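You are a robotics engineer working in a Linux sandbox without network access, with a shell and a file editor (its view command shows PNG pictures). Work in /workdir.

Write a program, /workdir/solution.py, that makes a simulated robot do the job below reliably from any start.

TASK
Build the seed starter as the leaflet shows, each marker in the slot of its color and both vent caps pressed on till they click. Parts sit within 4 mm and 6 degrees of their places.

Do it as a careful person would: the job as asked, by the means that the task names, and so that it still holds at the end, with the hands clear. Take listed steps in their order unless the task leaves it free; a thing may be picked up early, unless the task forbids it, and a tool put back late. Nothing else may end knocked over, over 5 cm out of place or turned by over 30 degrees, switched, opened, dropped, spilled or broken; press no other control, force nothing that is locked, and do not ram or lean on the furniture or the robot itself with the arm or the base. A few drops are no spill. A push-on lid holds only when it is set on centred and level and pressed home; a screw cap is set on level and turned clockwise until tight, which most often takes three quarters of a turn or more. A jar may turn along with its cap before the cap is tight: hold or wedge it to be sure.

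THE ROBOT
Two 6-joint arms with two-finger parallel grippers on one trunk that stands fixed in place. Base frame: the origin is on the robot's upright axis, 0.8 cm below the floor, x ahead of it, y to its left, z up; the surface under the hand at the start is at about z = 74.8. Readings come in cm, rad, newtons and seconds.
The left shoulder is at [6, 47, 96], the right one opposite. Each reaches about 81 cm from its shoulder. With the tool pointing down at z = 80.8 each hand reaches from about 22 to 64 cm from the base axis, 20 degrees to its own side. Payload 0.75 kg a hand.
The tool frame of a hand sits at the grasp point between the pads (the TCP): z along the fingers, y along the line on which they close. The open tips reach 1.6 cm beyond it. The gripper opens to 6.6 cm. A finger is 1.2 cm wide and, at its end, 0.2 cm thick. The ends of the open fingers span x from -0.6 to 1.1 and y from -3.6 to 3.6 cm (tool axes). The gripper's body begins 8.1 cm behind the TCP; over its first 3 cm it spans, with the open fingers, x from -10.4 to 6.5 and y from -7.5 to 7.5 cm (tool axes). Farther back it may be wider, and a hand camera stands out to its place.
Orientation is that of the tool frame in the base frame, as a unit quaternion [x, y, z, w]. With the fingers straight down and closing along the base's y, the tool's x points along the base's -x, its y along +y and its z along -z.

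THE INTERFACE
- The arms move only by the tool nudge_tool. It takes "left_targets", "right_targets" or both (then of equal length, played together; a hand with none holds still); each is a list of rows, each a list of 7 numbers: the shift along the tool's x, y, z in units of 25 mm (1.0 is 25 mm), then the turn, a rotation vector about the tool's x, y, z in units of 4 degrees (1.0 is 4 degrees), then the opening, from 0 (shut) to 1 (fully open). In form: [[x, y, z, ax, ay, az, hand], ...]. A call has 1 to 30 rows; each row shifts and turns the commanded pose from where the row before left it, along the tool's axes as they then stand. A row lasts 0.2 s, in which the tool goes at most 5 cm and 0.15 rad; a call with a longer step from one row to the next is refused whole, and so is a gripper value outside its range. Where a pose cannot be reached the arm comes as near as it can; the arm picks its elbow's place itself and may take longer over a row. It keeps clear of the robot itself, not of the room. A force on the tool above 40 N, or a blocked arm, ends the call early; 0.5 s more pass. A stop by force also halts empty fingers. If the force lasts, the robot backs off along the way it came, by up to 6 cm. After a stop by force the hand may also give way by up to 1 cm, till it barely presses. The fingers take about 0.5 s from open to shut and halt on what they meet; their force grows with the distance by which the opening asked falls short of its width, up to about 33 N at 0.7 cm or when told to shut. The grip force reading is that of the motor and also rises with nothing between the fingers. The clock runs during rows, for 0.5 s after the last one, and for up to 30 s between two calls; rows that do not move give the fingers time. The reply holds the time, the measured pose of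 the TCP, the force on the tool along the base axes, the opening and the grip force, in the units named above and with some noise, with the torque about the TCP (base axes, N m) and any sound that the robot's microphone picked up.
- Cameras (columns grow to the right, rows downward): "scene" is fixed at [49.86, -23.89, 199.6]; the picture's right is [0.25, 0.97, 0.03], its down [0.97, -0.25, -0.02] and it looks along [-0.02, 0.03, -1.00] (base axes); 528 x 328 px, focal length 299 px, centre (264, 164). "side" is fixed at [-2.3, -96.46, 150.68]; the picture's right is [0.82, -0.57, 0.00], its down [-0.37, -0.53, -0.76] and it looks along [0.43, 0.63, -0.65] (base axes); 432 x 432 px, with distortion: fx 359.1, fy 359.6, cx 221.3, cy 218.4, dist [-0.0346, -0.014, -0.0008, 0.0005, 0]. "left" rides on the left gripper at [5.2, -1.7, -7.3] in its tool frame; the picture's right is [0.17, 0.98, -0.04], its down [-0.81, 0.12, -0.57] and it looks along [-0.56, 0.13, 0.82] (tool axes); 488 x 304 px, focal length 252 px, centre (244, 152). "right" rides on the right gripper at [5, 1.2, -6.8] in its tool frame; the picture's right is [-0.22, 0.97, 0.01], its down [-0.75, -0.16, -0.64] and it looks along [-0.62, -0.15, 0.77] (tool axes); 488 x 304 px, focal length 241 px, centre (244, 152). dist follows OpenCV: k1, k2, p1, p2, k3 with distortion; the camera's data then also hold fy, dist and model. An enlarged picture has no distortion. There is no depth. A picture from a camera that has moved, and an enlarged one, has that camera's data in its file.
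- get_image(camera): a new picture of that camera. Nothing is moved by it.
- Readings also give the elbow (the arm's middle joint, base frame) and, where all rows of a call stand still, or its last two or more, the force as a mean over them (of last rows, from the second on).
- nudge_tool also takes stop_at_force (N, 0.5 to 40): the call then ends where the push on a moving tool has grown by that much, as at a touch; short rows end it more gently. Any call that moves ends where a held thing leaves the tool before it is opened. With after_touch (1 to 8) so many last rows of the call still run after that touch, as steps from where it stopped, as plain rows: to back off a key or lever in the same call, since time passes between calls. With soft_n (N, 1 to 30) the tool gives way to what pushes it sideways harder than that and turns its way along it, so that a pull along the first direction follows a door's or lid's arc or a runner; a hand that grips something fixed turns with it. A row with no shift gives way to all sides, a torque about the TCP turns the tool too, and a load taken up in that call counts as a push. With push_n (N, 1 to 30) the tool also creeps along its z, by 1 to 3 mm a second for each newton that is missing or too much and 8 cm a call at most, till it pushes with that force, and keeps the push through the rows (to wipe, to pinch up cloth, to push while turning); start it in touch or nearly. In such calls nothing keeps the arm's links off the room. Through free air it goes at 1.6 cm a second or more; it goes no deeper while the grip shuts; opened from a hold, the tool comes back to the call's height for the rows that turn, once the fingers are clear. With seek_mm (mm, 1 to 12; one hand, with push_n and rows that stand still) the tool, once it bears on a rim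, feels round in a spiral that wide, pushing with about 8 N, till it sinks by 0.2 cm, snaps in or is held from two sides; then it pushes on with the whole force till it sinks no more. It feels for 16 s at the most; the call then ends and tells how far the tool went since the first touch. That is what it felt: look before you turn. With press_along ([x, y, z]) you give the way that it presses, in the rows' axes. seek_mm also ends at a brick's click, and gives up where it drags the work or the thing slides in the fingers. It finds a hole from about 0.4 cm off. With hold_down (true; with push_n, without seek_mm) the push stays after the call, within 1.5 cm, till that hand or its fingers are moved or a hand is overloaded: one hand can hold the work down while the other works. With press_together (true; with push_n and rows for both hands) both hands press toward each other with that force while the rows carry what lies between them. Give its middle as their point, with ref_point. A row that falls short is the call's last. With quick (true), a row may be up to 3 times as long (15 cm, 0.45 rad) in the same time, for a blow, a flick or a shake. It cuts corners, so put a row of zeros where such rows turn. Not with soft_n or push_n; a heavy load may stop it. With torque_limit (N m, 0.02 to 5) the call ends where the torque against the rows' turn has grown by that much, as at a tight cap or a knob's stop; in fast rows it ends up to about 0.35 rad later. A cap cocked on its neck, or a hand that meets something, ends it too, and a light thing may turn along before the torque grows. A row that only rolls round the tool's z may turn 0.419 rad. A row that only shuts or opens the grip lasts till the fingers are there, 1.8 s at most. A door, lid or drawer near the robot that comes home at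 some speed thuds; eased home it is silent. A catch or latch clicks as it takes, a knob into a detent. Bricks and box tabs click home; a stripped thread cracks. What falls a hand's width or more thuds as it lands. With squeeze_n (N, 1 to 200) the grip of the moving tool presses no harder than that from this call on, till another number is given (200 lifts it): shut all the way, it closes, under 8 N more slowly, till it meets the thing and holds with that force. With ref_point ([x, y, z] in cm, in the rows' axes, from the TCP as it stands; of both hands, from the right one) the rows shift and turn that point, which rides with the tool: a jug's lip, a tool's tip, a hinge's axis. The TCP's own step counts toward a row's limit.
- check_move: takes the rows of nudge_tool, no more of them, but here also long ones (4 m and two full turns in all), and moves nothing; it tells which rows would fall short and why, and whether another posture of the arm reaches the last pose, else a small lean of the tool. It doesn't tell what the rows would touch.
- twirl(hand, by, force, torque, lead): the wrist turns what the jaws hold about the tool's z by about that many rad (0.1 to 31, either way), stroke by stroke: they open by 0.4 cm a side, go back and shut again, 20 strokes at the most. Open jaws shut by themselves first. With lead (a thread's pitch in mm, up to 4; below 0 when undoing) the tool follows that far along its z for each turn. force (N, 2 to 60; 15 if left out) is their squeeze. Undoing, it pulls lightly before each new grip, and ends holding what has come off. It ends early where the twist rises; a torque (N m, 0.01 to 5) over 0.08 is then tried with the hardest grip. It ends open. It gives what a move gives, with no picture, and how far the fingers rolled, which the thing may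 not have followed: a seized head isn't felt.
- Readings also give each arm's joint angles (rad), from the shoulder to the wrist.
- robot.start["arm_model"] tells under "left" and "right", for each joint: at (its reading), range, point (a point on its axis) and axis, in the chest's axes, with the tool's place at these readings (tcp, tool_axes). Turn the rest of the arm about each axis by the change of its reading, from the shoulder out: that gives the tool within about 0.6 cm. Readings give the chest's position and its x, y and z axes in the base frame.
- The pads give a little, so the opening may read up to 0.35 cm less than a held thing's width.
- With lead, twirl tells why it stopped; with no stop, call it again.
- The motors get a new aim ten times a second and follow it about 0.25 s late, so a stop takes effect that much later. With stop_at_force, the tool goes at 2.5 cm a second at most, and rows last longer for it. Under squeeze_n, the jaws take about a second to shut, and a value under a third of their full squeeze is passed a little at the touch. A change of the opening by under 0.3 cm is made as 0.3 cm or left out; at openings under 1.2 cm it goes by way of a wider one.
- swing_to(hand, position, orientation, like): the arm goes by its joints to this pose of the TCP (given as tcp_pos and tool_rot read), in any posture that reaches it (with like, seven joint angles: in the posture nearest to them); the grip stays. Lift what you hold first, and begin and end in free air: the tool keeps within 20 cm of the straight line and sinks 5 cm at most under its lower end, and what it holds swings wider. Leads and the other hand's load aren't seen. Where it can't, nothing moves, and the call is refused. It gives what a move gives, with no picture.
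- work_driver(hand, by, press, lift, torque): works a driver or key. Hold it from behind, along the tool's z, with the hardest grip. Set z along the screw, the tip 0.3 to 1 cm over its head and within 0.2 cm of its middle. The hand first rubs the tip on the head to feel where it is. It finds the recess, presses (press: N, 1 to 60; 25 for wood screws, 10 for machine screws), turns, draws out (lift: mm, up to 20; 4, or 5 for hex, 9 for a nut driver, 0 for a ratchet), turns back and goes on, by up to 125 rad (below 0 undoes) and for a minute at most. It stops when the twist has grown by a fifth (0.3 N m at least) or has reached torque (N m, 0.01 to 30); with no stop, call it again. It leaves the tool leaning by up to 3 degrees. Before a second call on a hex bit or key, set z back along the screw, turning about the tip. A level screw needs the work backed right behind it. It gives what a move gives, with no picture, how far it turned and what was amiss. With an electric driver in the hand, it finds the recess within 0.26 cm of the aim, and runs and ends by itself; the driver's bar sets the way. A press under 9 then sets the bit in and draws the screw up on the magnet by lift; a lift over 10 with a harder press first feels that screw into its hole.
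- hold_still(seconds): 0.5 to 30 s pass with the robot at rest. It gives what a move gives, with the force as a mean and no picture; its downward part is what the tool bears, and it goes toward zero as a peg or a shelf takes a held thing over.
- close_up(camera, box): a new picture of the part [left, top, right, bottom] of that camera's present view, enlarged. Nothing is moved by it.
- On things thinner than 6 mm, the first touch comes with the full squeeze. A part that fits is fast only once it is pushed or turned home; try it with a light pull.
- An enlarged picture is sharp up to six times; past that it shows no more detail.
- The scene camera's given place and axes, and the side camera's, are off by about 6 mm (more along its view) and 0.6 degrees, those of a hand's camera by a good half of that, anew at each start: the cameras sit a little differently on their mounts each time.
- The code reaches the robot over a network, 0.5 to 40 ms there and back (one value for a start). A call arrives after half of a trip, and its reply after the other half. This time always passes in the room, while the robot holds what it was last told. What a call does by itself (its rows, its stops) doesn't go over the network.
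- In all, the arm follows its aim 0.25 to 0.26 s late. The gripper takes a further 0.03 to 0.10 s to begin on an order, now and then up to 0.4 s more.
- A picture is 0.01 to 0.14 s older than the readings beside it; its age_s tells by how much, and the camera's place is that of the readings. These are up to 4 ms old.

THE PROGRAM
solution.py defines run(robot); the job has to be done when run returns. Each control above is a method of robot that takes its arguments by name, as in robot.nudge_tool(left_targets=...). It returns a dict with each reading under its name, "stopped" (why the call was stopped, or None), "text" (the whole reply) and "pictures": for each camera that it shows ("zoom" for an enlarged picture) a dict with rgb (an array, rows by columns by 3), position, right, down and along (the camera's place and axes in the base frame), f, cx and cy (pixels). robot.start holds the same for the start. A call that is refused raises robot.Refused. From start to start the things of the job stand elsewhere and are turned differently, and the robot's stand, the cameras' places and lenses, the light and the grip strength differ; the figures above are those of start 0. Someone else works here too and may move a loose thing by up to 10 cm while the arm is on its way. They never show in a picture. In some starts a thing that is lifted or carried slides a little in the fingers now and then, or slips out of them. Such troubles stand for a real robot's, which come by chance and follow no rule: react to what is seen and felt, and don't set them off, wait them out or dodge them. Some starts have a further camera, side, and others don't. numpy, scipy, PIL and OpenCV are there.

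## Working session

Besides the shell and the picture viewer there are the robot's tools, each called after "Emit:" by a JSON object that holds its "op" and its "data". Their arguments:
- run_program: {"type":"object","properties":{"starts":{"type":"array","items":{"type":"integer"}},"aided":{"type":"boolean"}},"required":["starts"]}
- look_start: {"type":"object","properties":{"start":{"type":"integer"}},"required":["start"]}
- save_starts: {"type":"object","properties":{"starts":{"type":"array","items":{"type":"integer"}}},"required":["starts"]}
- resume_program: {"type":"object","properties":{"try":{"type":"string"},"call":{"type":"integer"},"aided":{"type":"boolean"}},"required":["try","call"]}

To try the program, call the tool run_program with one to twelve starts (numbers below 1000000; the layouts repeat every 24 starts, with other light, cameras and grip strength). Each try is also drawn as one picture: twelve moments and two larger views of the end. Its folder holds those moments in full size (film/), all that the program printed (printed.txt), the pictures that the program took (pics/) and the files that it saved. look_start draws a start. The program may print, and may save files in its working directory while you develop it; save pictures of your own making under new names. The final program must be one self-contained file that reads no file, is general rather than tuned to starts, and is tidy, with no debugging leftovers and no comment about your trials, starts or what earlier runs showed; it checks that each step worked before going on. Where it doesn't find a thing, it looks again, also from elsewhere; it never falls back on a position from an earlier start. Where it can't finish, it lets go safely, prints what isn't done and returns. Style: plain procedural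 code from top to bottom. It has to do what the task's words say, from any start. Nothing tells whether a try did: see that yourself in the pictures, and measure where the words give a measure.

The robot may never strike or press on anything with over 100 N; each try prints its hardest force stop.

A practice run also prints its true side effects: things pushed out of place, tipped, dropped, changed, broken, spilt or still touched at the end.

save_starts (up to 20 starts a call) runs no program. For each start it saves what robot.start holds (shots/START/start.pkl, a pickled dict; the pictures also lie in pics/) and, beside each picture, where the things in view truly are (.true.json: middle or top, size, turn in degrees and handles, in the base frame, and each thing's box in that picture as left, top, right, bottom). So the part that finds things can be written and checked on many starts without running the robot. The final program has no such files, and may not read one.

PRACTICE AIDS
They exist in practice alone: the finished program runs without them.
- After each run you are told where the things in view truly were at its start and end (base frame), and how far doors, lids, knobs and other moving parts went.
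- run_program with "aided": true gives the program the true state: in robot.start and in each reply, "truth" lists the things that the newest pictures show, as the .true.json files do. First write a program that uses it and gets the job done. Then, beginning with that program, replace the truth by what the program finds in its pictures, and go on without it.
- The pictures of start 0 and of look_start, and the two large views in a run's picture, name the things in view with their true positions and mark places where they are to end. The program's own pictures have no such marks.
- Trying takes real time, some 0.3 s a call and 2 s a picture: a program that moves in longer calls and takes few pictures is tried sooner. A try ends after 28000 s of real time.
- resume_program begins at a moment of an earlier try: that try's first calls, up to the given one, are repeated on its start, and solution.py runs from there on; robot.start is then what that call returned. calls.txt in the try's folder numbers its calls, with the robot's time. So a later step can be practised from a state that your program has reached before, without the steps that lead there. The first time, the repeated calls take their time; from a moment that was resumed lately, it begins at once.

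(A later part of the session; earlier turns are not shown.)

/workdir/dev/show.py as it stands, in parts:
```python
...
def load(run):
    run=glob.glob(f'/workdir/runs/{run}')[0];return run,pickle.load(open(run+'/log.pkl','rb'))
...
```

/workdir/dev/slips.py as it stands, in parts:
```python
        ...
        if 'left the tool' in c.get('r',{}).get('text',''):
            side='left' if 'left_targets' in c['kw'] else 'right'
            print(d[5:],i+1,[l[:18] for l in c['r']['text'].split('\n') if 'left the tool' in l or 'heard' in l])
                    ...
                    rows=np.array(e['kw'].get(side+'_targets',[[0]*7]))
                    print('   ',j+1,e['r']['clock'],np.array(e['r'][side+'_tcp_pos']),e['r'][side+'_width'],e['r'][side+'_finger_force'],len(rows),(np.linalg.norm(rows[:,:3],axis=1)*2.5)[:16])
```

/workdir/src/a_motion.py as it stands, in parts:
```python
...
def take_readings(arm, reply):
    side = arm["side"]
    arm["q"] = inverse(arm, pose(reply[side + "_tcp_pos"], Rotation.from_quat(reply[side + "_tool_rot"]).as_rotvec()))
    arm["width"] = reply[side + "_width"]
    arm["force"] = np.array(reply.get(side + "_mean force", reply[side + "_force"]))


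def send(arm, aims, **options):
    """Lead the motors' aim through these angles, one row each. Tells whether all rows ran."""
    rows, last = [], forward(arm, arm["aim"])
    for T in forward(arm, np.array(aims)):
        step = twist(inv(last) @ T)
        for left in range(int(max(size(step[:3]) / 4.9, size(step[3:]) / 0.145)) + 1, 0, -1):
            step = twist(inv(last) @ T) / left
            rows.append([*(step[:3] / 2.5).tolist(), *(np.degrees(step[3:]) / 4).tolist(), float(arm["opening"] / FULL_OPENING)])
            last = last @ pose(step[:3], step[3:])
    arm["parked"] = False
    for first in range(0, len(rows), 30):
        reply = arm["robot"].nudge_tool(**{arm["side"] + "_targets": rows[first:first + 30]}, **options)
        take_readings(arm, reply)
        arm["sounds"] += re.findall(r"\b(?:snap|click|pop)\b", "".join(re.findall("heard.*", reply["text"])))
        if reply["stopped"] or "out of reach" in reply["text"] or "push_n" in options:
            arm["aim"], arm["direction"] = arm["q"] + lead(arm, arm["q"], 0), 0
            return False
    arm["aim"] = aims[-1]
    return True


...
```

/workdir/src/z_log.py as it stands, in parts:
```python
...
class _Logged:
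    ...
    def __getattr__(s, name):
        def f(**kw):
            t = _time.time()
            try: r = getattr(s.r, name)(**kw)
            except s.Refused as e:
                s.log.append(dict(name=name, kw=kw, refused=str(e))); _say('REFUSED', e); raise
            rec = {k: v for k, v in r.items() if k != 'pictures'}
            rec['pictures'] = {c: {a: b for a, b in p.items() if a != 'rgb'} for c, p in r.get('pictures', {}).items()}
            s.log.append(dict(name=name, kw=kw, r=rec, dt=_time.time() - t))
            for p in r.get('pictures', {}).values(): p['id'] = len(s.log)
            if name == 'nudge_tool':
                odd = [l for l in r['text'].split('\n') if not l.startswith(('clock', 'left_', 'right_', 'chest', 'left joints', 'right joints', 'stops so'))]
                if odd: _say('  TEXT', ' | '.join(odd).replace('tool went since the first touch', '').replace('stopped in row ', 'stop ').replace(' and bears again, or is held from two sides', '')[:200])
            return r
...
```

View /workdir/pics/b.png

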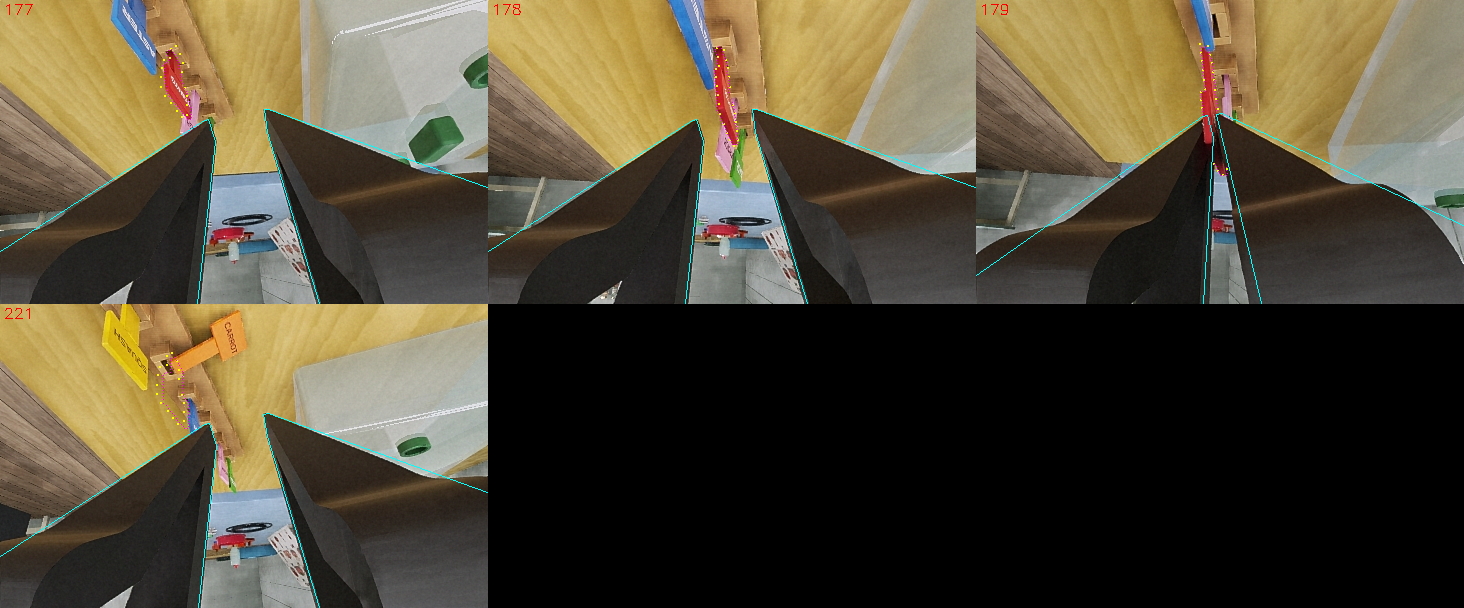

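View /workdir/pics/a.png

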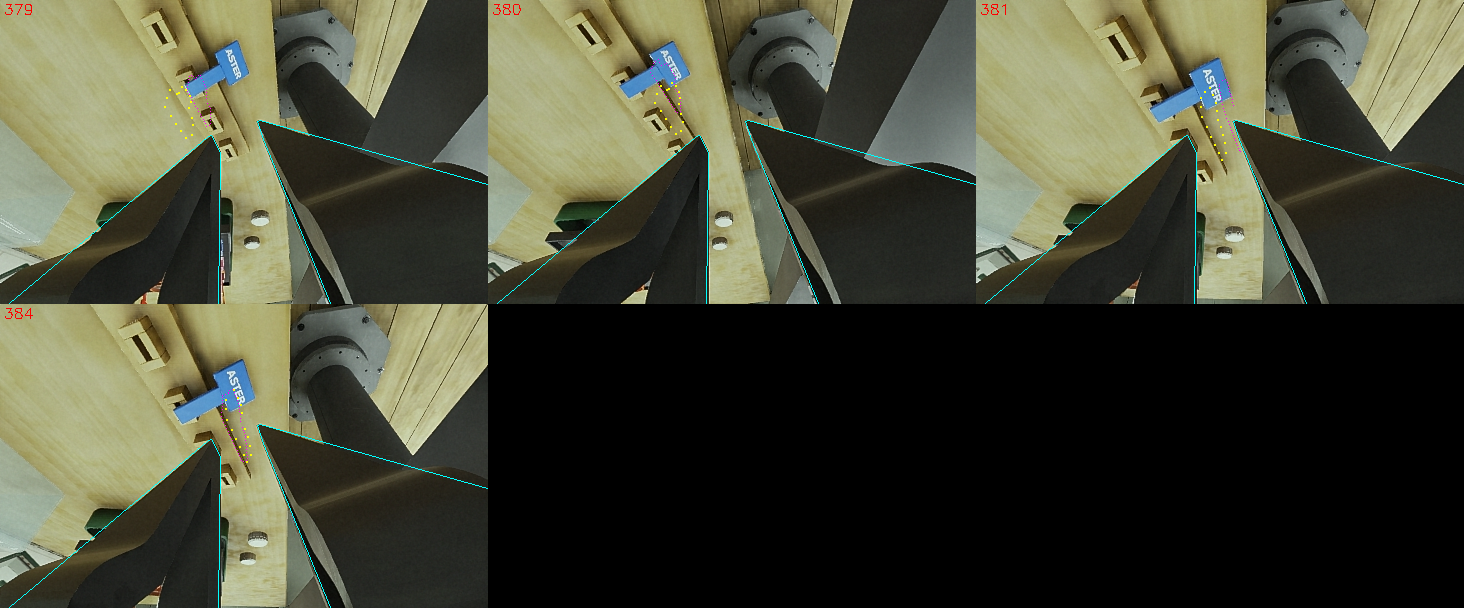

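```bash
cd /workdir && W=130 ./t 036_69 'PICK red' 200 | grep -A5 'PICK' | head -42; grep -n "HAND_BODY\|^PINCH\|^HOVER" src/e_plan.py | head; sed -n 1,110p src/e_plan.py
```

```text
391 PICK red right [35 -35] lean .50 w .28 to 0
393 fit#159 spot .93 26 [-.05 0 -.04] [.1 -2.3 .2]
396 fit#160 spot .71 25 [-.02 .18 -.05] [2 -.4 .6]
398 picked width .17
400 fit#170 SLID .86 24 [-.17 0 .04] [-.1 2.9 -.4]
403 fit#177 load .96 95 [-.03 0 0] [0 .4 -.6]
--
418 PICK yellow right [32 -23] lean .25 w .28 to 1
420 fit#203 spot .90 26 [-.33 .46 -.03] [2.7 .3 -1.2]
423 fit#204 spot .91 29 [-.03 .05 -.04] [.4 .2 1]
425 picked width .17
427 fit#205 load .92 23 [.03 0 0] [-.2 .2 -.6]
430 fit#221 load .99 79 [.01 .01 0] [.1 0 -.4]
--
446 PICK orange right [33 -27] lean .25 w .28 to 3
448 fit#247 spot .86 24 [-.38 .49 -.01] [2.5 -1 -2.8]
451 fit#248 spot .94 30 [-.02 -.01 .01] [.7 .4 2.3]
453 picked width .17
455 fit#258 SLID .88 21 [.03 .03 .05] [.2 1.2 -.4]
458 fit#265 load .93 69 [.03 -.01 -.01] [-.3 0 -.4]
--
474 PICK lime right [37 -43] lean .13 w .28 to 2
476 fit#291 spot .96 26 [-.18 .02 -.03] [-3.7 -.6 -.3]
479 fit#292 spot .93 28 [0 .05 -.01] [-.1 -.2 1]
481 picked width .17
483 fit#293 load .85 17 [-.21 -.01 .02] [0 1.7 -.2]
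487 fit#309 load .97 63 [.04 .01 0] [.2 -1.2 -.2]
--
501 PICK pink right [36 -39] lean .13 w .28 to 4
503 fit#335 spot 1.00 26 [-.26 .3 -.06] [-3.6 .6 .4]
506 fit#336 spot 1.00 31 [0 .02 -.01] [0 .5 .5]
508 picked width .17
510 fit#344 SLID .95 20 [.21 -.04 0] [-.4 -2.9 -.2]
513 fit#353 load .97 66 [-.18 .01 -.01] [0 2 -.2]
--
526 PICK blue right [34 -31] lean .13 w .28 to 5
528 fit#379 spot .26 6 [-.27 1.47 -.14] [-2.8 -1 -.5]
528 PICK FAILED width 2.07
538 SURVEY 22 rack(27,-22) blue(30,-31)
538 PICK blue right [30 -31] lean .13 w .28 to 5
540 fit#380 spot .58 15 [-1.38 .12 -.07] [-7.6 -1.8 1.4]
543 fit#381 spot .41 7 [-.08 1.08 -.03] [.7 -.2 .6]
12:PINCH = np.array([0.3, 0.0, 0.9])
13:HOVER = pose(-4.5 * UP)
17:HAND_BODY = np.array([(x, y, -7.9) for x in (-1.9, 0, 1.9) for y in np.linspace(-7.5, 7.5, 9)]
193:        clear = (headroom(maps[0], poses[able], fingers) > 0.05) & (headroom(maps[2], poses[able], HAND_BODY) > 0.5)
# ---------------------------------------------------------------- planning grips and paths

# For each kind of part, in the leaflet's order: what takes it, where, at what height, and how deep it goes in.
SEATS = {
    "leg": ("reservoir", SOCKETS, 0.3, 1.5), "deck": ("reservoir", [(0, 0)], 4.35, 1.2),
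    "pot": ("deck", HOLES, -3.87, 4.37), "marker": ("deck", SLOTS, 0.5, 1.18),
    "dome": ("deck", [(0, 0)], 0.5, 0.6), "cap": ("dome", RINGS, 7.25, 0.8),
}
APPROACH = {kind: (5.6 if kind == "dome" else seat[3]) + 2 for kind, seat in SEATS.items()}
# A pot is held so far down that it has to be let go a little above its seat.
DROP = {"pot": 1.0}
PINCH = np.array([0.3, 0.0, 0.9])
HOVER = pose(-4.5 * UP)
KNUCKLES = np.array([(0, 2.3, -9), (0, -2.3, -9)])
RELAY_COST = 2.0
MAP_CORNER, MAP_CELLS, CELL = np.array([-30.0, -100.0]), (650, 950), 0.2
HAND_BODY = np.array([(x, y, -7.9) for x in (-1.9, 0, 1.9) for y in np.linspace(-7.5, 7.5, 9)]
                     + [(x, y, -9.6) for x in (-10.5, -8.5, -6.5, -4) for y in (-2.3, 0, 2.3)]
                     + [(x, y, z) for x in (4, 6.2) for y in (-2.5, 0, 2.5) for z in (-6.8, -9)]
                     + [(x, y, z) for x in (-2.6, 0, 2.6) for y in (-5, -2.5, 0, 2.5, 5) for z in (-5.5,)]
                     + [(x, y, z) for x in (-3, 3) for y in (-3, 3) for z in (-14, -20)])


# Where the pads pinch a part to lift it or to slide it, the turn of the hand, the width between the pads, a drawback.
CROSSWISE, BY_THE_TIPS = np.pi / 2, 1.5
HOLDS = {
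    "leg": [((0, 0, 3.25), 0, 1.4, 0), ((0, 0, 3.65), 0, 1.4, BY_THE_TIPS), ((0, 0, 4.6), 0, 0.84, 5)],
    "pot": [((0, 0, 4.6), 0, 4.9, 0), ((0, 0, 5.4), 0, 5.0, 0.7), ((0, 0, 5.75), 0, 5.0, BY_THE_TIPS)],
    "cap": [((0, 0, 1.0), 0, 3.1, 0), ((0, 0, 0.95), 0, 3.1, BY_THE_TIPS)],
    "marker": [((0, 0, 4.6), 0, 0.3, 0)],
    "deck": [((0, 0, 1.55), 0, 0.8, 0), ((0, 0, 1.55), CROSSWISE, 5.0, 0.6)],
    "dome": [((0, 0, 8.3), 0, 1.5, 0), ((0, 0, 8.3), CROSSWISE, 4.3, 0.5)],
}
TOW_HOLDS = {
    "reservoir": [((x, 9.1, 1.9), 0, 0.6, abs(x) / 25) for x in (-9, -4.5, 0, 4.5, 9)]
    + [((12.6, y, 1.9), CROSSWISE, 0.6, abs(y) / 25) for y in (-6.5, 0, 6.5)],
    "deck": HOLDS["deck"] + [((x, y, 1.55), yaw, width, 0.3) for x, y in SLOTS[:3] for yaw, width in ((0, 1.0), (CROSSWISE, 1.9))],
    "dome": HOLDS["dome"] + [((*RINGS[0], 8.2), yaw, 2.2, 0.6) for yaw in np.arange(0, 6.2, 0.52)],
}


def pose_of(thing):
    return pose_of(thing["host"]) @ thing["seat"] if thing.get("host") else thing["pose"]


def put(thing, T):
    """Note where a thing is; whatever it is built into goes with it."""
    if thing.get("host"):
        put(thing["host"], T @ inv(thing["seat"]))
    else:
        thing["pose"] = T


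def all_of(world, *kinds):
    return [thing for thing in world["things"] if thing["kind"] in kinds]


def loose(world, *kinds):
    return [thing for thing in all_of(world, *kinds) if not thing.get("host")]


def host_for(world, kind):
    return all_of(world, SEATS[kind][0])[0]


def seat_poses(world, kind):
    _, places, height, _ = SEATS[kind]
    return [sized(world, flat(x, y, height)) for x, y in places]


def open_seats(world, kind):
    filled = [thing["number"] for thing in all_of(world, kind) if thing.get("host")]
    return [number for number in range(len(SEATS[kind][1])) if number not in filled]


def is_lying(thing):
    return tilt_of(pose_of(thing)) > 0.8


def suits(thing, number):
    return thing["kind"] != "marker" or thing["colour"] == COLOURS[number]


def symmetries(kind):
    return swivel(np.arange(24) * np.pi / 12 if kind in ("leg", "pot", "cap") else np.array([0, np.pi]))


def grips_for(world, thing, sliding=False):
    """Ways to hold a part. Each lists tool poses in the part's frame that are alike by the part's symmetry."""
    kind, lying = thing["kind"], is_lying(thing)
    leans = np.arange(-5, 11 if sliding else 7) if kind in LARGE else np.arange(-7, 14) if lying else np.r_[-6:7, 7:9.1:0.5]
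    best_view = {"leg": 0.3, "marker": 0.2, "cap": 0.2}.get(kind, 0.1)
    grips = []
    for (point, yaw, width, drawback), lean in itertools.product((TOW_HOLDS if sliding else HOLDS)[kind], leans / 8):
        grip = hand_pose(np.multiply(point, world["scale"]), yaw, lean) @ pose(-PINCH - 0.4 * (drawback >= BY_THE_TIPS) * UP)
        blind = kind in ("leg", "marker") and lean < 0
        slant = (2.5 if sliding or kind in AMOUNTS else 6) * (lean - best_view) ** 2
        grips.append({"poses": symmetries(kind) @ grip, "width": width * world["scale"], "cost": drawback + blind + min(slant, 5)})
    return grips


def map_cells(points):
    return ((points[..., :2] - MAP_CORNER) / CELL).round().astype(np.int32).clip(0, np.array(MAP_CELLS, np.int32) - 1)


def map_value(grid, points):
    cells = map_cells(points)
    return grid[cells[..., 0], cells[..., 1]]
```

```bash
cd /workdir && python3 dev/show.py 036_69 159 160 170 203 247 291 292 335 336; sed -n 110,366p src/e_plan.py
```

```text
def paint(grid, corners, value):
    return cv2.fillConvexPoly(grid, cv2.convexHull(map_cells(corners)[:, ::-1].copy()), float(value))


def widened(grid, reach):
    return cv2.dilate(grid, cv2.getStructuringElement(cv2.MORPH_ELLIPSE, (2 * round(reach / CELL) + 1,) * 2))


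def lumps_of(world, thing):
    return [carry(pose_of(thing), lump * world["scale"]) for lump in LUMPS[thing["kind"]]]


def footprint(world):
    return np.vstack([lump for thing in world["things"] for lump in lumps_of(world, thing)])


def map_room(world, leaflet):
    """Heights of what is fixed. The hands stay near the robot and the part of the table on which things have stood."""
    corners = np.vstack([world["corners"], footprint(world)])
    trunk = block(20, 59, [83.5], x=-5)
    room = paint(np.full(MAP_CELLS, world["table"], np.float32), trunk, 83.5)
    if leaflet is not None:
        a, b, c, _ = cv2.boxPoints(cv2.minAreaRect(np.float32(leaflet[:, :2])))
        back = max([unit(b - a), unit(a - b), unit(c - b), unit(b - c)], key=lambda way: way[0])
        depth = (np.moveaxis(np.indices(MAP_CELLS), 0, -1) * CELL + MAP_CORNER) @ back - (leaflet[:, :2] @ back).min()
        sheet = paint(np.zeros(MAP_CELLS, np.uint8), np.vstack([leaflet[:, :2], leaflet[:, :2] + 25 * back]), 1)
        room += np.float32(sheet * np.clip(1.2 * depth, 0, 25))
    open_air = paint(np.ones(MAP_CELLS, np.uint8), np.vstack([corners, trunk]), 0)
    room[cv2.distanceTransform(open_air, cv2.DIST_L2, 3) * CELL > 10] = 130
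    world["room"] = room


def height_maps(world, without=None):
    """Heights of everything, widened a little for the fingers, and more and more for the hand."""
    heights = np.zeros(MAP_CELLS, np.float32)
    lumps = [lump for thing in world["things"] if thing is not without for lump in lumps_of(world, thing)]
    for lump in sorted(lumps, key=lambda lump: lump[:, 2].max()):
        paint(heights, lump, lump[:, 2].max())
    return [widened(np.maximum(heights, world["room"]), reach) for reach in (0.2, 0.7, 1.4)]


def headroom(heights, poses, points):
    points = carry_all(poses, points)
    return (points[..., 2] - map_value(heights, points)).min(-1)


def finger_points(opening):
    shares = np.array([0, 0.12, 0.25, 0.4, 0.6, 0.8, 1])[:, None, None]
    return np.vstack([((1 - shares) * part["corners"][:4] + shares * part["corners"][4:]).reshape(-1, 3) for part in finger_shape(opening)])


def trunk_room(poses):
    """How far the hand is above the margin that the robot keeps around its trunk."""
    knuckles = carry_all(poses, KNUCKLES)
    return np.where(knuckles[..., 0] < 22.6, knuckles[..., 2] - 92, np.inf).min(-1)


def shortfall(arm, poses):
    """How far an arm stays from tool poses that it cannot take."""
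    return apart(poses, tool_at(arm, np.clip(angles_for(arm, poses, LOWEST[2]), LOWEST, HIGHEST))) + np.clip(-trunk_room(poses), 0, None)


def strain(arm, poses):
    """How awkward tool poses are for an arm; endless where it cannot take them."""
    q = angles_for(arm, poses)
    room = np.minimum(q - LOWEST, HIGHEST - q)
    cost = 6 * (np.clip(0.35 - room, 0, None) ** 2).sum(-1) + 0.05 * q[..., 3] ** 2 + 0.02 * q[..., 5] ** 2 + 1.5 * burden(q)[..., 3] ** 2
    return np.where((room.min(-1) < 0) | (trunk_room(poses) < 0), np.inf, cost)


def failed_near(arm, poses, radius):
    """Whether something went wrong before at about these tool poses."""
    return np.any([apart(T, poses) < radius for T in arm["failures"][-6:]], axis=0)


def hand_cost(arm, maps, poses, opening, lift):
    """Cost of working at these tool poses with the jaws so far open, and of lifting from them."""
    cost = np.maximum.reduce([strain(arm, poses), strain(arm, poses @ HOVER), strain(arm, raised(poses, lift))])
    cost += 8 * poses[..., 2, 1] ** 2
    able = np.isfinite(cost)
    if able.any():
        fingers = finger_points(min(opening, FULL_OPENING))
        clear = (headroom(maps[0], poses[able], fingers) > 0.05) & (headroom(maps[2], poses[able], HAND_BODY) > 0.5)
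        tight = (headroom(maps[1], poses[able], fingers) < 0.05) * 0.5 + (headroom(maps[2], poses[able], fingers) < 0.05) * 0.15
        cost[able] += np.where(clear, tight, np.inf) + 0.6 * failed_near(arm, poses[able], 4)
    return cost


def cost_table(world, maps, grips, places, slack, lift):
    """Costs by place, arm, grip and pose of that grip."""
    return np.stack([np.stack([hand_cost(arm, maps, np.array(places)[:, None] @ grip["poses"], grip["width"] + slack, lift)
                               + grip["cost"] / 2 for grip in grips], 1) for arm in world["arms"]], 1)


def best_transfer(world, thing, grips, start, end, place):
    """The cheapest arm and grip for taking a thing to a place, given the cost tables of both ends."""
    total = start.min(-1) + end.min(-1)
    a, g = np.unravel_index(total.argmin(), total.shape)
    return {"cost": total[a, g], "thing": thing, "arm": world["arms"][a], "grip": grips[g]["poses"][start[a, g].argmin()],
            "width": grips[g]["width"], "place": place}


def free_spots(world, thing, maps):
    """Poses in which a thing can rest on the table with room around it: standing, and lying if it lies now."""
    kind, spots = thing["kind"], []
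    vacant = (maps[2] < world["table"] + 0.2) & (world["top"] > 0)
    for rest in RESTS[kind] if is_lying(thing) else [np.eye(4)]:
        half = abs(carry(rest, LUMPS[kind][0])).max(0) * world["scale"] + 0.8 * (kind not in LARGE)
        x, y, yaw = np.meshgrid(np.arange(20, 70, 2.5), np.arange(-70, 60, 2.5), np.arange(0, 6.2, 0.52) if np.ptp(half[:2]) > 0.5 else 0)
        feet = flat(x.ravel(), y.ravel(), world["table"], yaw.ravel())
        under = carry_all(feet, np.array([(u, v, 0) for u in np.linspace(-1, 1, 13) for v in np.linspace(-1, 1, 9)]) * half)
        spots += list(feet[map_value(vacant, under).all(-1)] @ sized(world, rest))
    return np.reshape(spots, (-1, 4, 4))


def plan_relay(world, thing, place, coming=()):
    """Plan to set a small thing on a free spot from which some arm can take it to the place, past the things to come."""
    maps, grips = height_maps(world, thing), grips_for(world, thing)
    later = height_maps(dict(world, things=[*world["things"], *coming]), thing)
    spots = free_spots(world, thing, later)
    if not len(spots):
        return None
    way = size((spots - pose_of(thing))[:, :2, 3]) + size((spots - place)[:, :2, 3])
    nearest = np.argsort(way + 25 * tilt_of(spots))[:400]
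    start = cost_table(world, maps, grips, [pose_of(thing)], 1.8, 3)[0]
    end = cost_table(world, maps, grips, [place], 0.8, APPROACH[thing["kind"]])[0].min(-1)
    between = cost_table(world, later, grips, spots[nearest], 1.8, 3)
    total = 0.6 * (start.min(-1) + between.min(-1)).min((1, 2)) + (end + between.min(-1)).min((1, 2)) + way[nearest] / 60
    plan = best_transfer(world, thing, grips, start, between[total.argmin()], spots[nearest[total.argmin()]])
    return dict(plan, cost=total.min()) if np.isfinite(total.min()) else None


def plan_slide(world, thing, cost_at):
    """Plan to slide a large part to where cost_at is low, and name the small things in the way. None if it had better stay."""
    half = np.vstack(LUMPS[thing["kind"]]).max(0)[:2] * world["scale"]
    x, y, yaw = np.meshgrid(np.r_[-16:5, -0.5, 0.5] * 1.5, np.r_[-12:13, -0.5, 0.5] * 1.5, np.r_[-7:8, -0.5, 0.5] * 0.2)
    moves = np.c_[x.ravel(), y.ravel(), yaw.ravel()]
    ways = np.r_[thing["pose"][:2, 3], yaw_of(thing["pose"])] + np.linspace(0, 1, 9)[:, None] * moves[:, None]
    ways = flat(ways[..., 0], ways[..., 1], world["table"], ways[..., 2])
    jutting = sum(~map_value(world["top"], carry_all(ways[:, -1], block(*half - inset, [0]))).all(-1) for inset in (1.5, 2.5, 3.5, 4.2))
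    able = ~moves.any(1) | (jutting < 4)
    ways, cost = ways[able], (size(moves * [1, 1, 15]) / 25 + moves.any(1) * 2 + jutting)[able]
    others, backward, blocks = [other for other in loose(world, *LUMPS) if other is not thing], inv(ways), []
    for other in others:
        beyond = abs(carry_all(backward, lumps_of(world, other)[0])[..., :2]) - half + 1
        gaps = size(beyond.clip(0)).min(-1) - 1
        blocks.append(gaps.min(1) < min(1.3 if other["kind"] in AMOUNTS else 0.8, gaps[0, 0] - 0.1))
        cost += np.where(blocks[-1], RELAY_COST if other["kind"] in AMOUNTS and can_take(world, other) else np.inf, 0)
    able = np.isfinite(cost)
    cost[able] += cost_at(ways[able, -1])
    grips = grips_for(world, thing, sliding=True)
    for index in np.argsort(cost)[:min(able.sum(), 100)]:
        if np.allclose(ways[index, 0], ways[index, -1]):
            break
        staying = [other for other, blocked in zip(others, blocks) if not blocked[index]]
        table = cost_table(world, height_maps(dict(world, things=staying)), grips, ways[index], 1.8, 1).max(0)
        a, g, k = np.unravel_index(table.argmin(), table.shape)
        if table.min() < 2.5:
            return {"thing": thing, "arm": world["arms"][a], "grip": grips[g]["poses"][k], "width": grips[g]["width"],
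                    "way": ways[index], "blocking": [other for other, blocked in zip(others, blocks) if blocked[index]]}
    return None


def can_take(world, thing, coming=()):
    maps = height_maps(dict(world, things=[*world["things"], *coming]), thing)
    return cost_table(world, maps, grips_for(world, thing), [pose_of(thing)], 1.8, 3).min() < (2.5 if coming else np.inf)


def seating_costs(world, kind, grips, places):
    """How awkward it would be to set a part at these places, by arm and grip, with nothing in the way."""
    costs = np.zeros(places.shape[:-2] + (2, len(grips)))
    for (a, arm), (g, grip) in itertools.product(enumerate(world["arms"]), enumerate(grips)):
        if kind in AMOUNTS:
            x, y, z = np.moveaxis(places[..., None, :3, 3], -1, 0)
            poses = flat(x, y, z, np.arctan2(y - arm["shoulder"][1], x - arm["shoulder"][0])) @ grip["poses"][0]
        else:
            poses = places[..., None, :, :] @ grip["poses"]
        costs[..., a, g] = np.maximum(strain(arm, poses), strain(arm, raised(poses, APPROACH[kind]))).min(-1) + grip["cost"] / 2
    return costs


def building_cost(world, sites):
    """How hard the rest of the job would be with the reservoir at each of these sites."""
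    total, frames = np.zeros(len(sites)), {"reservoir": sites}
    for kind, (host, *_) in SEATS.items():
        seats, things = frames[host][:, None] @ seat_poses(world, kind), [thing for thing in loose(world, kind) if not is_lying(thing)]
        frames[kind], costs = seats[:, 0], np.zeros((len(sites), len(things), seats.shape[1]))
        if not things:
            continue
        grips = grips_for(world, things[0])
        ends = seating_costs(world, kind, grips, flat(1, 0, 0) @ seats)
        for row, thing in enumerate(things):
            start = cost_table(world, height_maps(world, thing), grips, [thing["pose"]], 1.8, 3)[0].min(-1)
            nearest = np.argmin([size(arm["shoulder"] - thing["pose"][:3, 3]) for arm in world["arms"]])
            detour = 2 * (ends[:, :, nearest].min(2) + RELAY_COST) if kind in LARGE else 2 * ends.min((2, 3)) + RELAY_COST
            costs[:, row] = np.minimum((ends + start).min((2, 3)), np.inf if kind == "marker" else detour).clip(0, 40)
            costs[:, row, [not suits(thing, number) for number in range(seats.shape[1])]] = 99
        total += [table[linear_sum_assignment(table)].sum() for table in costs]
    return total


def clear_for(world, slide, site):
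    """Plan to move a small thing that is in the way of a slide, or that the finished build would put out of reach. Else the slide."""
    track = [dict(slide["thing"], pose=T) for T in slide["way"]] if slide else []
    for thing in loose(world, *AMOUNTS):
        build = {"kind": "dome" if thing["kind"] == "cap" else "deck", "pose": raised(site, 5.5 * world["scale"])}
        blocking = slide and any(thing is other for other in slide["blocking"])
        if blocking or not can_take(world, thing, [build]):
            relay = plan_relay(world, thing, raised(site, 8), track + [build])
            if relay:
                return relay
    return None if slide and slide["blocking"] else slide


def plan_site(world):
    """Plan the next move that brings the reservoir and the parts within good reach. None when they are."""
    reservoir = all_of(world, "reservoir")[0]
    slide = plan_slide(world, reservoir, lambda sites: building_cost(world, sites))
    return clear_for(world, slide, slide["way"][-1] if slide else reservoir["pose"])


def plan_transfers(world, thing):
    """The best plan for taking a thing straight to each of the open seats of its kind."""
    kind, maps, grips = thing["kind"], height_maps(world, thing), grips_for(world, thing)
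    numbers = open_seats(world, kind)
    places = [raised(pose_of(host_for(world, kind)) @ seat_poses(world, kind)[number], DROP.get(kind, 0)) for number in numbers]
    start = cost_table(world, maps, grips, [thing["pose"]], 1.8, 3)[0]
    ends = cost_table(world, maps, grips, places, 0.8, APPROACH[kind])
    return [dict(best_transfer(world, thing, grips, start, end, place), number=number) for number, end, place in zip(numbers, ends, places)]


def plan_detour(world, direct):
    """A first move that makes an awkward transfer easier, or None."""
    thing, place = direct["thing"], direct["place"]
    if thing["kind"] in LARGE and thing["pose"][2, 3] < world["table"] + 0.8:
        maps, grips = height_maps(world, thing), grips_for(world, thing)
        end = cost_table(world, maps, grips, [place], 0.8, APPROACH[thing["kind"]])[0].min(-1)
        slide = plan_slide(world, thing, lambda poses: (cost_table(world, maps, grips, poses, 1.8, 3).min(-1) + end).min((1, 2)).clip(0, 40))
        return slide and clear_for(world, slide, all_of(world, "reservoir")[0]["pose"])
    relay = thing["kind"] != "marker" and plan_relay(world, thing, place)
    return relay if relay and relay["cost"] + RELAY_COST < direct["cost"] else None


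def plan_next(world, kind):
    """Plan the next move toward filling the open seats for this kind of part. What is left on the build comes first."""
    things = loose(world, kind)
    plans = [plan_transfers(world, thing) for thing in [thing for thing in things if thing["pose"][2, 3] > world["table"] + 3.5 or thing.get("fallen")] or things]
    costs = [[min(plan["cost"], 2 * RELAY_COST) if suits(plan["thing"], plan["number"]) else 99 for plan in row] for row in plans]
    matched = [plans[row][column] for row, column in zip(*linear_sum_assignment(costs)) if costs[row][column] < 99] if plans else []
    for plan in sorted(matched, key=lambda plan: (plan["cost"] < 1.5 * RELAY_COST and plan["arm"]["parked"], -plan["cost"])):
        detour = plan["cost"] > 1.5 * RELAY_COST and plan_detour(world, plan)
        if detour or np.isfinite(plan["cost"]):
            return detour or plan
    return None
```

View /workdir/pics/a.png

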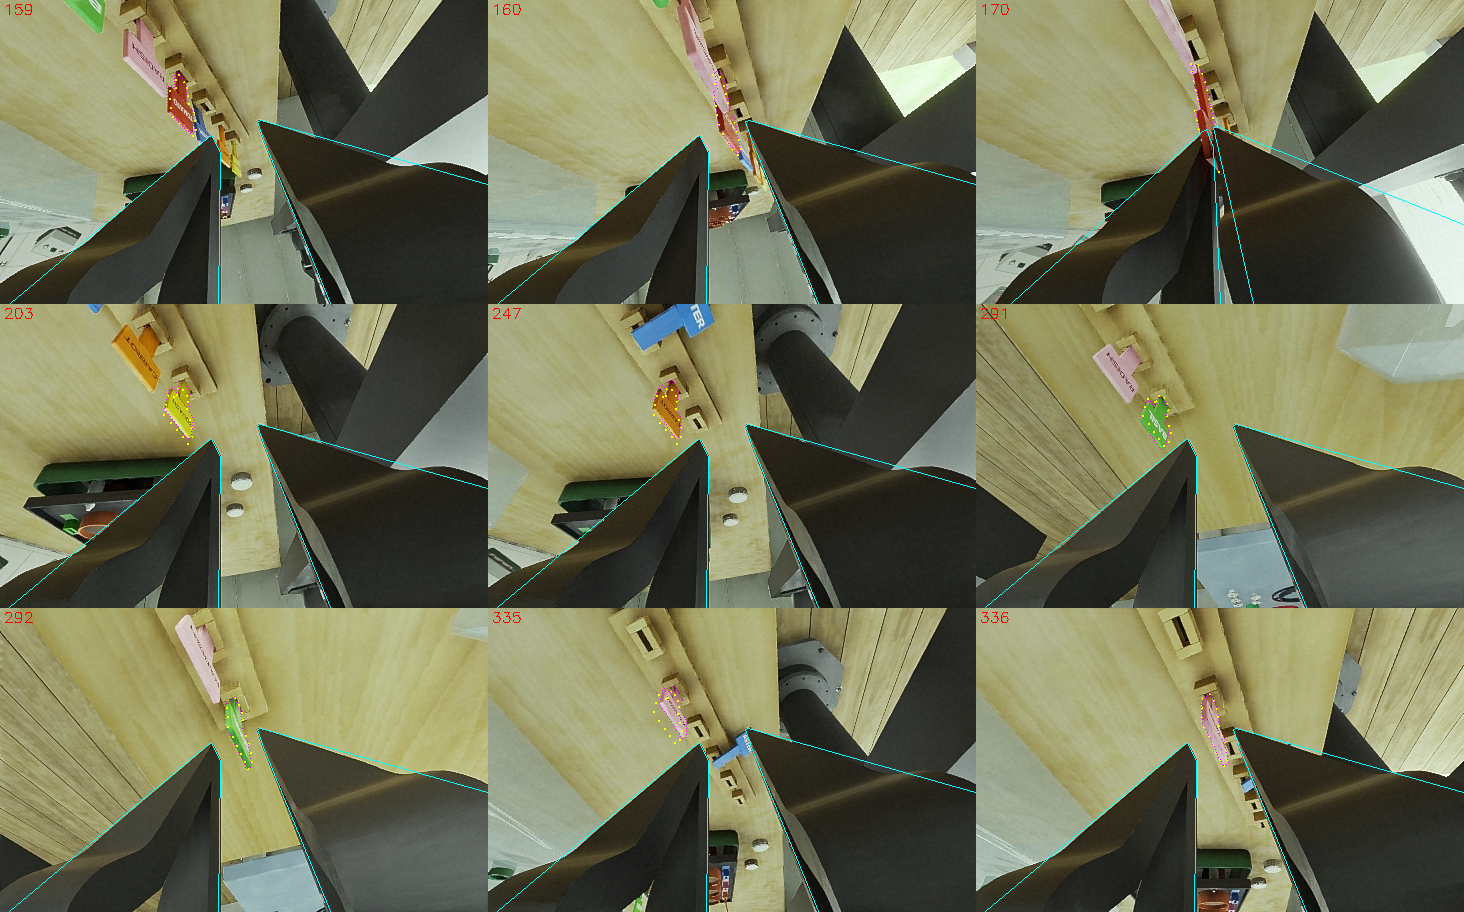

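```bash
cd /workdir && cat > dev/seq.py <<'E'
"""seq.py RUN from to : calls with tool position, force, width"""
from show import *
run,L=load(sys.argv[1].replace('_','_start'))
for i in range(int(sys.argv[2]),int(sys.argv[3])+1):
    c=L['log'][i-1];r=c['r']
    if c['name']=='nudge_tool':
        s='left' if 'left_targets' in c['kw'] else 'right'
        print(i,len(c['kw'][s+'_targets']),'t',r['clock'],np.round(r[s+'_tcp_pos'],2),np.round(r[s+'_force']),r[s+'_width'],r[s+'_finger_force'],[l for l in r['text'].split('\n') if 'heard' in l])
    else:print(i,c['name'])
E
python3 dev/seq.py 036_69 419 429; python3 dev/seq.py 036_73 494 504; python3 dev/show.py 036_69 p420 p423 p427 036_73 p495 p498 p502
```

```text
419 13 t 713.0 [ 28.25 -26.28  85.9 ] [ 5.  4. -2.] 2.07 0.1 []
420 get_image
421 6 t 715.1 [ 32.12 -25.34  84.6 ] [-5. -2.  1.] 2.07 0.1 []
422 5 t 716.6 [ 32.   -24.43  82.14] [ 1. -0.  1.] 2.07 0.1 []
423 get_image
424 4 t 718.0 [ 31.68 -24.09  80.32] [-0. -0.  3.] 2.07 0.0 []
425 4 t 719.6 [ 31.73 -24.06  80.31] [-0. -0.  2.] 0.17 33.0 []
426 6 t 721.3 [ 31.72 -24.11  82.87] [ 0. -1. -4.] 0.17 33.4 []
427 get_image
428 18 t 725.6 [49.85 -4.62 87.25] [-3. -3.  2.] 0.17 33.0 []
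429 get_image
494 28 t 871.5 [ 46.51 -32.5   84.63] [1. 0. 2.] 2.09 0.1 []
495 get_image
496 6 t 873.5 [ 43.84 -34.25  83.09] [2. 2. 1.] 2.09 0.0 []
497 5 t 875.0 [ 43.95 -35.73  80.96] [2. 0. 2.] 2.09 0.1 []
498 get_image
499 4 t 876.4 [ 44.02 -36.39  79.29] [1. 1. 2.] 2.09 0.0 []
500 4 t 877.9 [ 44.05 -36.51  79.28] [1. 2. 2.] 0.17 28.1 []
501 6 t 879.6 [ 43.91 -36.68  81.95] [-1. -0. -4.] 0.17 28.1 []
502 get_image
503 30 t 886.3 [54.29 -4.55 86.81] [-4. -4.  2.] 0.17 27.9 []
504 get_image
```

View /workdir/pics/a.png

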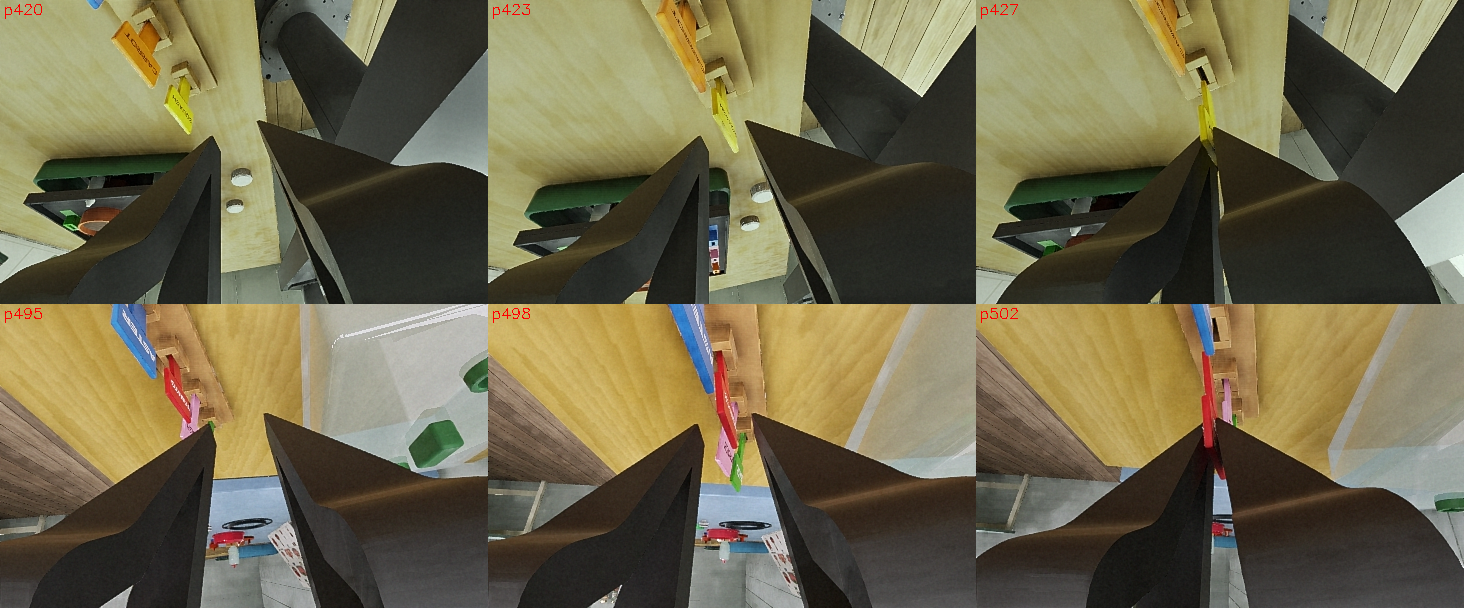

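```bash
cd /workdir && cat > solution.py <<'E'
def run(robot):
    robot.hold_still(seconds=1)
E
sed -n 498,504p runs/036_start73/calls.txt | cut -c1-150
```

```text
498 875.0 s get_image
499 876.4 s nudge_tool
500 877.9 s nudge_tool
501 879.6 s nudge_tool
502 879.7 s get_image
503 886.3 s nudge_tool
504 886.3 s get_image
```

Emit:
{"op": "resume_program", "data": {"try": "036_start73", "call": 500}}

```text
start 73: the program ran to its end; ended at 879 s after 1 calls; force stops 0; side effects: ss marker0 is still touched; picture: runs/037_start73/film.png
truly, at the start (base frame, cm): water reservoir middle [55.4, -1.9, 75.2], turned 21.0 degrees; deck leg middle [45.5, -17.0, 76.2], turned -149.0 degrees; deck leg middle [38.4, -14.7, 76.2], turned -141.0 degrees; deck leg middle [39.0, -39.8, 76.2], turned -147.0 degrees; deck leg middle [38.0, -32.1, 76.2], turned -177.0 degrees; pot deck middle [64.5, 32.2, 75.0], turned -69.0 degrees; sown pot middle [33.6, 25.9, 76.7], turned 4.0 degrees; tomato marker middle [44.8, -36.7, 77.2], turned -69.0 degrees; sown pot middle [47.1, 26.7, 76.7], turned -57.0 degrees; squash marker middle [40.5, -25.6, 77.2], turned -69.0 degrees; sown pot middle [29.0, 38.0, 76.7], turned -142.0 degrees; basil marker middle [47.4, -44.2, 77.2], turned -69.0 degrees; sown pot middle [48.4, 17.0, 76.7], turned 171.0 degrees; carrot marker middle [41.9, -29.3, 77.2], turned -69.0 degrees; sown pot middle [36.5, 14.7, 76.7], turned -12.0 degrees; radish marker middle [45.9, -40.5, 77.2], turned -69.0 degrees
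truly, at the end (base frame, cm): water reservoir middle [45.6, -1.3, 75.2], turned 52.0 degrees; deck leg middle [54.6, 4.7, 76.6], turned 169.0 degrees; deck leg middle [42.0, -11.5, 76.6], turned -156.0 degrees; deck leg middle [36.6, -7.3, 76.6], turned -46.0 degrees; deck leg middle [49.2, 8.9, 76.6], turned -101.0 degrees; pot deck middle [45.6, -1.4, 79.2], turned -128.0 degrees; sown pot middle [46.8, 6.0, 77.1], turned 22.0 degrees; tomato marker middle [44.5, -36.9, 77.2], turned -68.0 degrees; sown pot middle [52.1, 1.6, 77.1], turned -119.0 degrees; squash marker middle [39.9, -25.9, 77.2], turned -68.0 degrees; sown pot middle [44.2, -8.8, 77.1], turned 115.0 degrees; basil marker middle [47.3, -44.3, 77.2], turned -68.0 degrees; sown pot middle [48.1, -3.6, 77.1], turned 173.0 degrees; carrot marker middle [43.9, -28.6, 74.9], turned -70.0 degrees; sown pot middle [43.0, 0.7, 77.1], turned -20.0 degrees; radish marker middle [45.9, -40.7, 77.2], turned -68.0 degrees
```

```bash
cd /workdir && W=130 ./t 036_75 '^30[0-9] PICK pot' 130 'recheck'
```

```text
(no output)
```

```bash
cd /workdir && cat > solution.py <<'E'
import numpy as np
def run(robot):
    def mk():
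        r=robot.get_image(camera='scene');t=list(r['truth'])
        try:t+=robot.get_image(camera='side')['truth']
        except Exception:t+=robot.get_image(camera='right')['truth']
        return t
    t=mk();print([x for x in t if 'marker' in str(x)][:1])
    def nd(rows,**k):return robot.nudge_tool(right_targets=rows,**k)
    for sq in (2,):
        c=robot.start['clock']
        for k in range(6):
            r=nd([[0,0,0,0,0,0,0]],squeeze_n=sq);print(sq,round(r['clock']-c,2),r['right_width'],r['right_finger_force']);c=r['clock']
    r=nd([[0,0,0,0,0,0,0]]*2,squeeze_n=200);print(round(r['clock']-c,2),r['right_width'],r['right_finger_force'])
E
```

```text
(no output)
```

Emit:
{"op": "resume_program", "data": {"try": "036_start73", "call": 499, "aided": true}}

```text
start 73: the program ran to its end; ended at 883 s after 9 calls; force stops 0; side effects: ss marker0 is still touched; picture: runs/038_start73/film.png
truly, at the start (base frame, cm): water reservoir middle [55.4, -1.9, 75.2], turned 21.0 degrees; deck leg middle [45.5, -17.0, 76.2], turned -149.0 degrees; deck leg middle [38.4, -14.7, 76.2], turned -141.0 degrees; deck leg middle [39.0, -39.8, 76.2], turned -147.0 degrees; deck leg middle [38.0, -32.1, 76.2], turned -177.0 degrees; pot deck middle [64.5, 32.2, 75.0], turned -69.0 degrees; sown pot middle [33.6, 25.9, 76.7], turned 4.0 degrees; tomato marker middle [44.8, -36.7, 77.2], turned -69.0 degrees; sown pot middle [47.1, 26.7, 76.7], turned -57.0 degrees; squash marker middle [40.5, -25.6, 77.2], turned -69.0 degrees; sown pot middle [29.0, 38.0, 76.7], turned -142.0 degrees; basil marker middle [47.4, -44.2, 77.2], turned -69.0 degrees; sown pot middle [48.4, 17.0, 76.7], turned 171.0 degrees; carrot marker middle [41.9, -29.3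, 77.2], turned -69.0 degrees; sown pot middle [36.5, 14.7, 76.7], turned -12.0 degrees; radish marker middle [45.9, -40.5, 77.2], turned -69.0 degrees
truly, at the end (base frame, cm): water reservoir middle [45.6, -1.3, 75.2], turned 52.0 degrees; deck leg middle [42.0, -11.5, 76.6], turned -156.0 degrees; deck leg middle [36.6, -7.3, 76.6], turned -46.0 degrees; pot deck middle [45.6, -1.4, 79.2], turned -128.0 degrees; sown pot middle [46.8, 6.0, 77.1], turned 22.0 degrees; tomato marker middle [44.4, -36.8, 77.2], turned -68.0 degrees; sown pot middle [52.1, 1.6, 77.1], turned -119.0 degrees; sown pot middle [44.2, -8.8, 77.1], turned 115.0 degrees; basil marker middle [46.9, -44.4, 77.1], turned -68.0 degrees; sown pot middle [48.1, -3.6, 77.1], turned 173.0 degrees; carrot marker middle [43.9, -28.6, 74.9], turned -70.0 degrees; sown pot middle [43.0, 0.7, 77.1], turned -20.0 degrees; radish marker middle [45.4, -40.8, 77.1], turned -68.0 degrees; sown pot middle [39.0, -4.6, 77.1], turned -76.0 degrees; aster marker middle [42.9, -33.1, 77.2], turned -68.0 degrees; humidity dome middle [63.0, -37.9, 78.2], turned 114.0 degrees
[{'name': 'tomato marker', 'centre': [44.4, -36.8, 77.2], 'size': [2.8, 0.3, 5.3], 'yaw': -68.0, 'tilt': 8, 'foot_top_z': [74.4, 79.9]}]
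2 2.3 0.26 2.9
2 0.7 0.26 2.7
2 0.7 0.26 3.3
2 0.8 0.26 3.3
2 0.7 0.26 3.0
2 0.7 0.26 3.3
1.0 0.17 27.9
```

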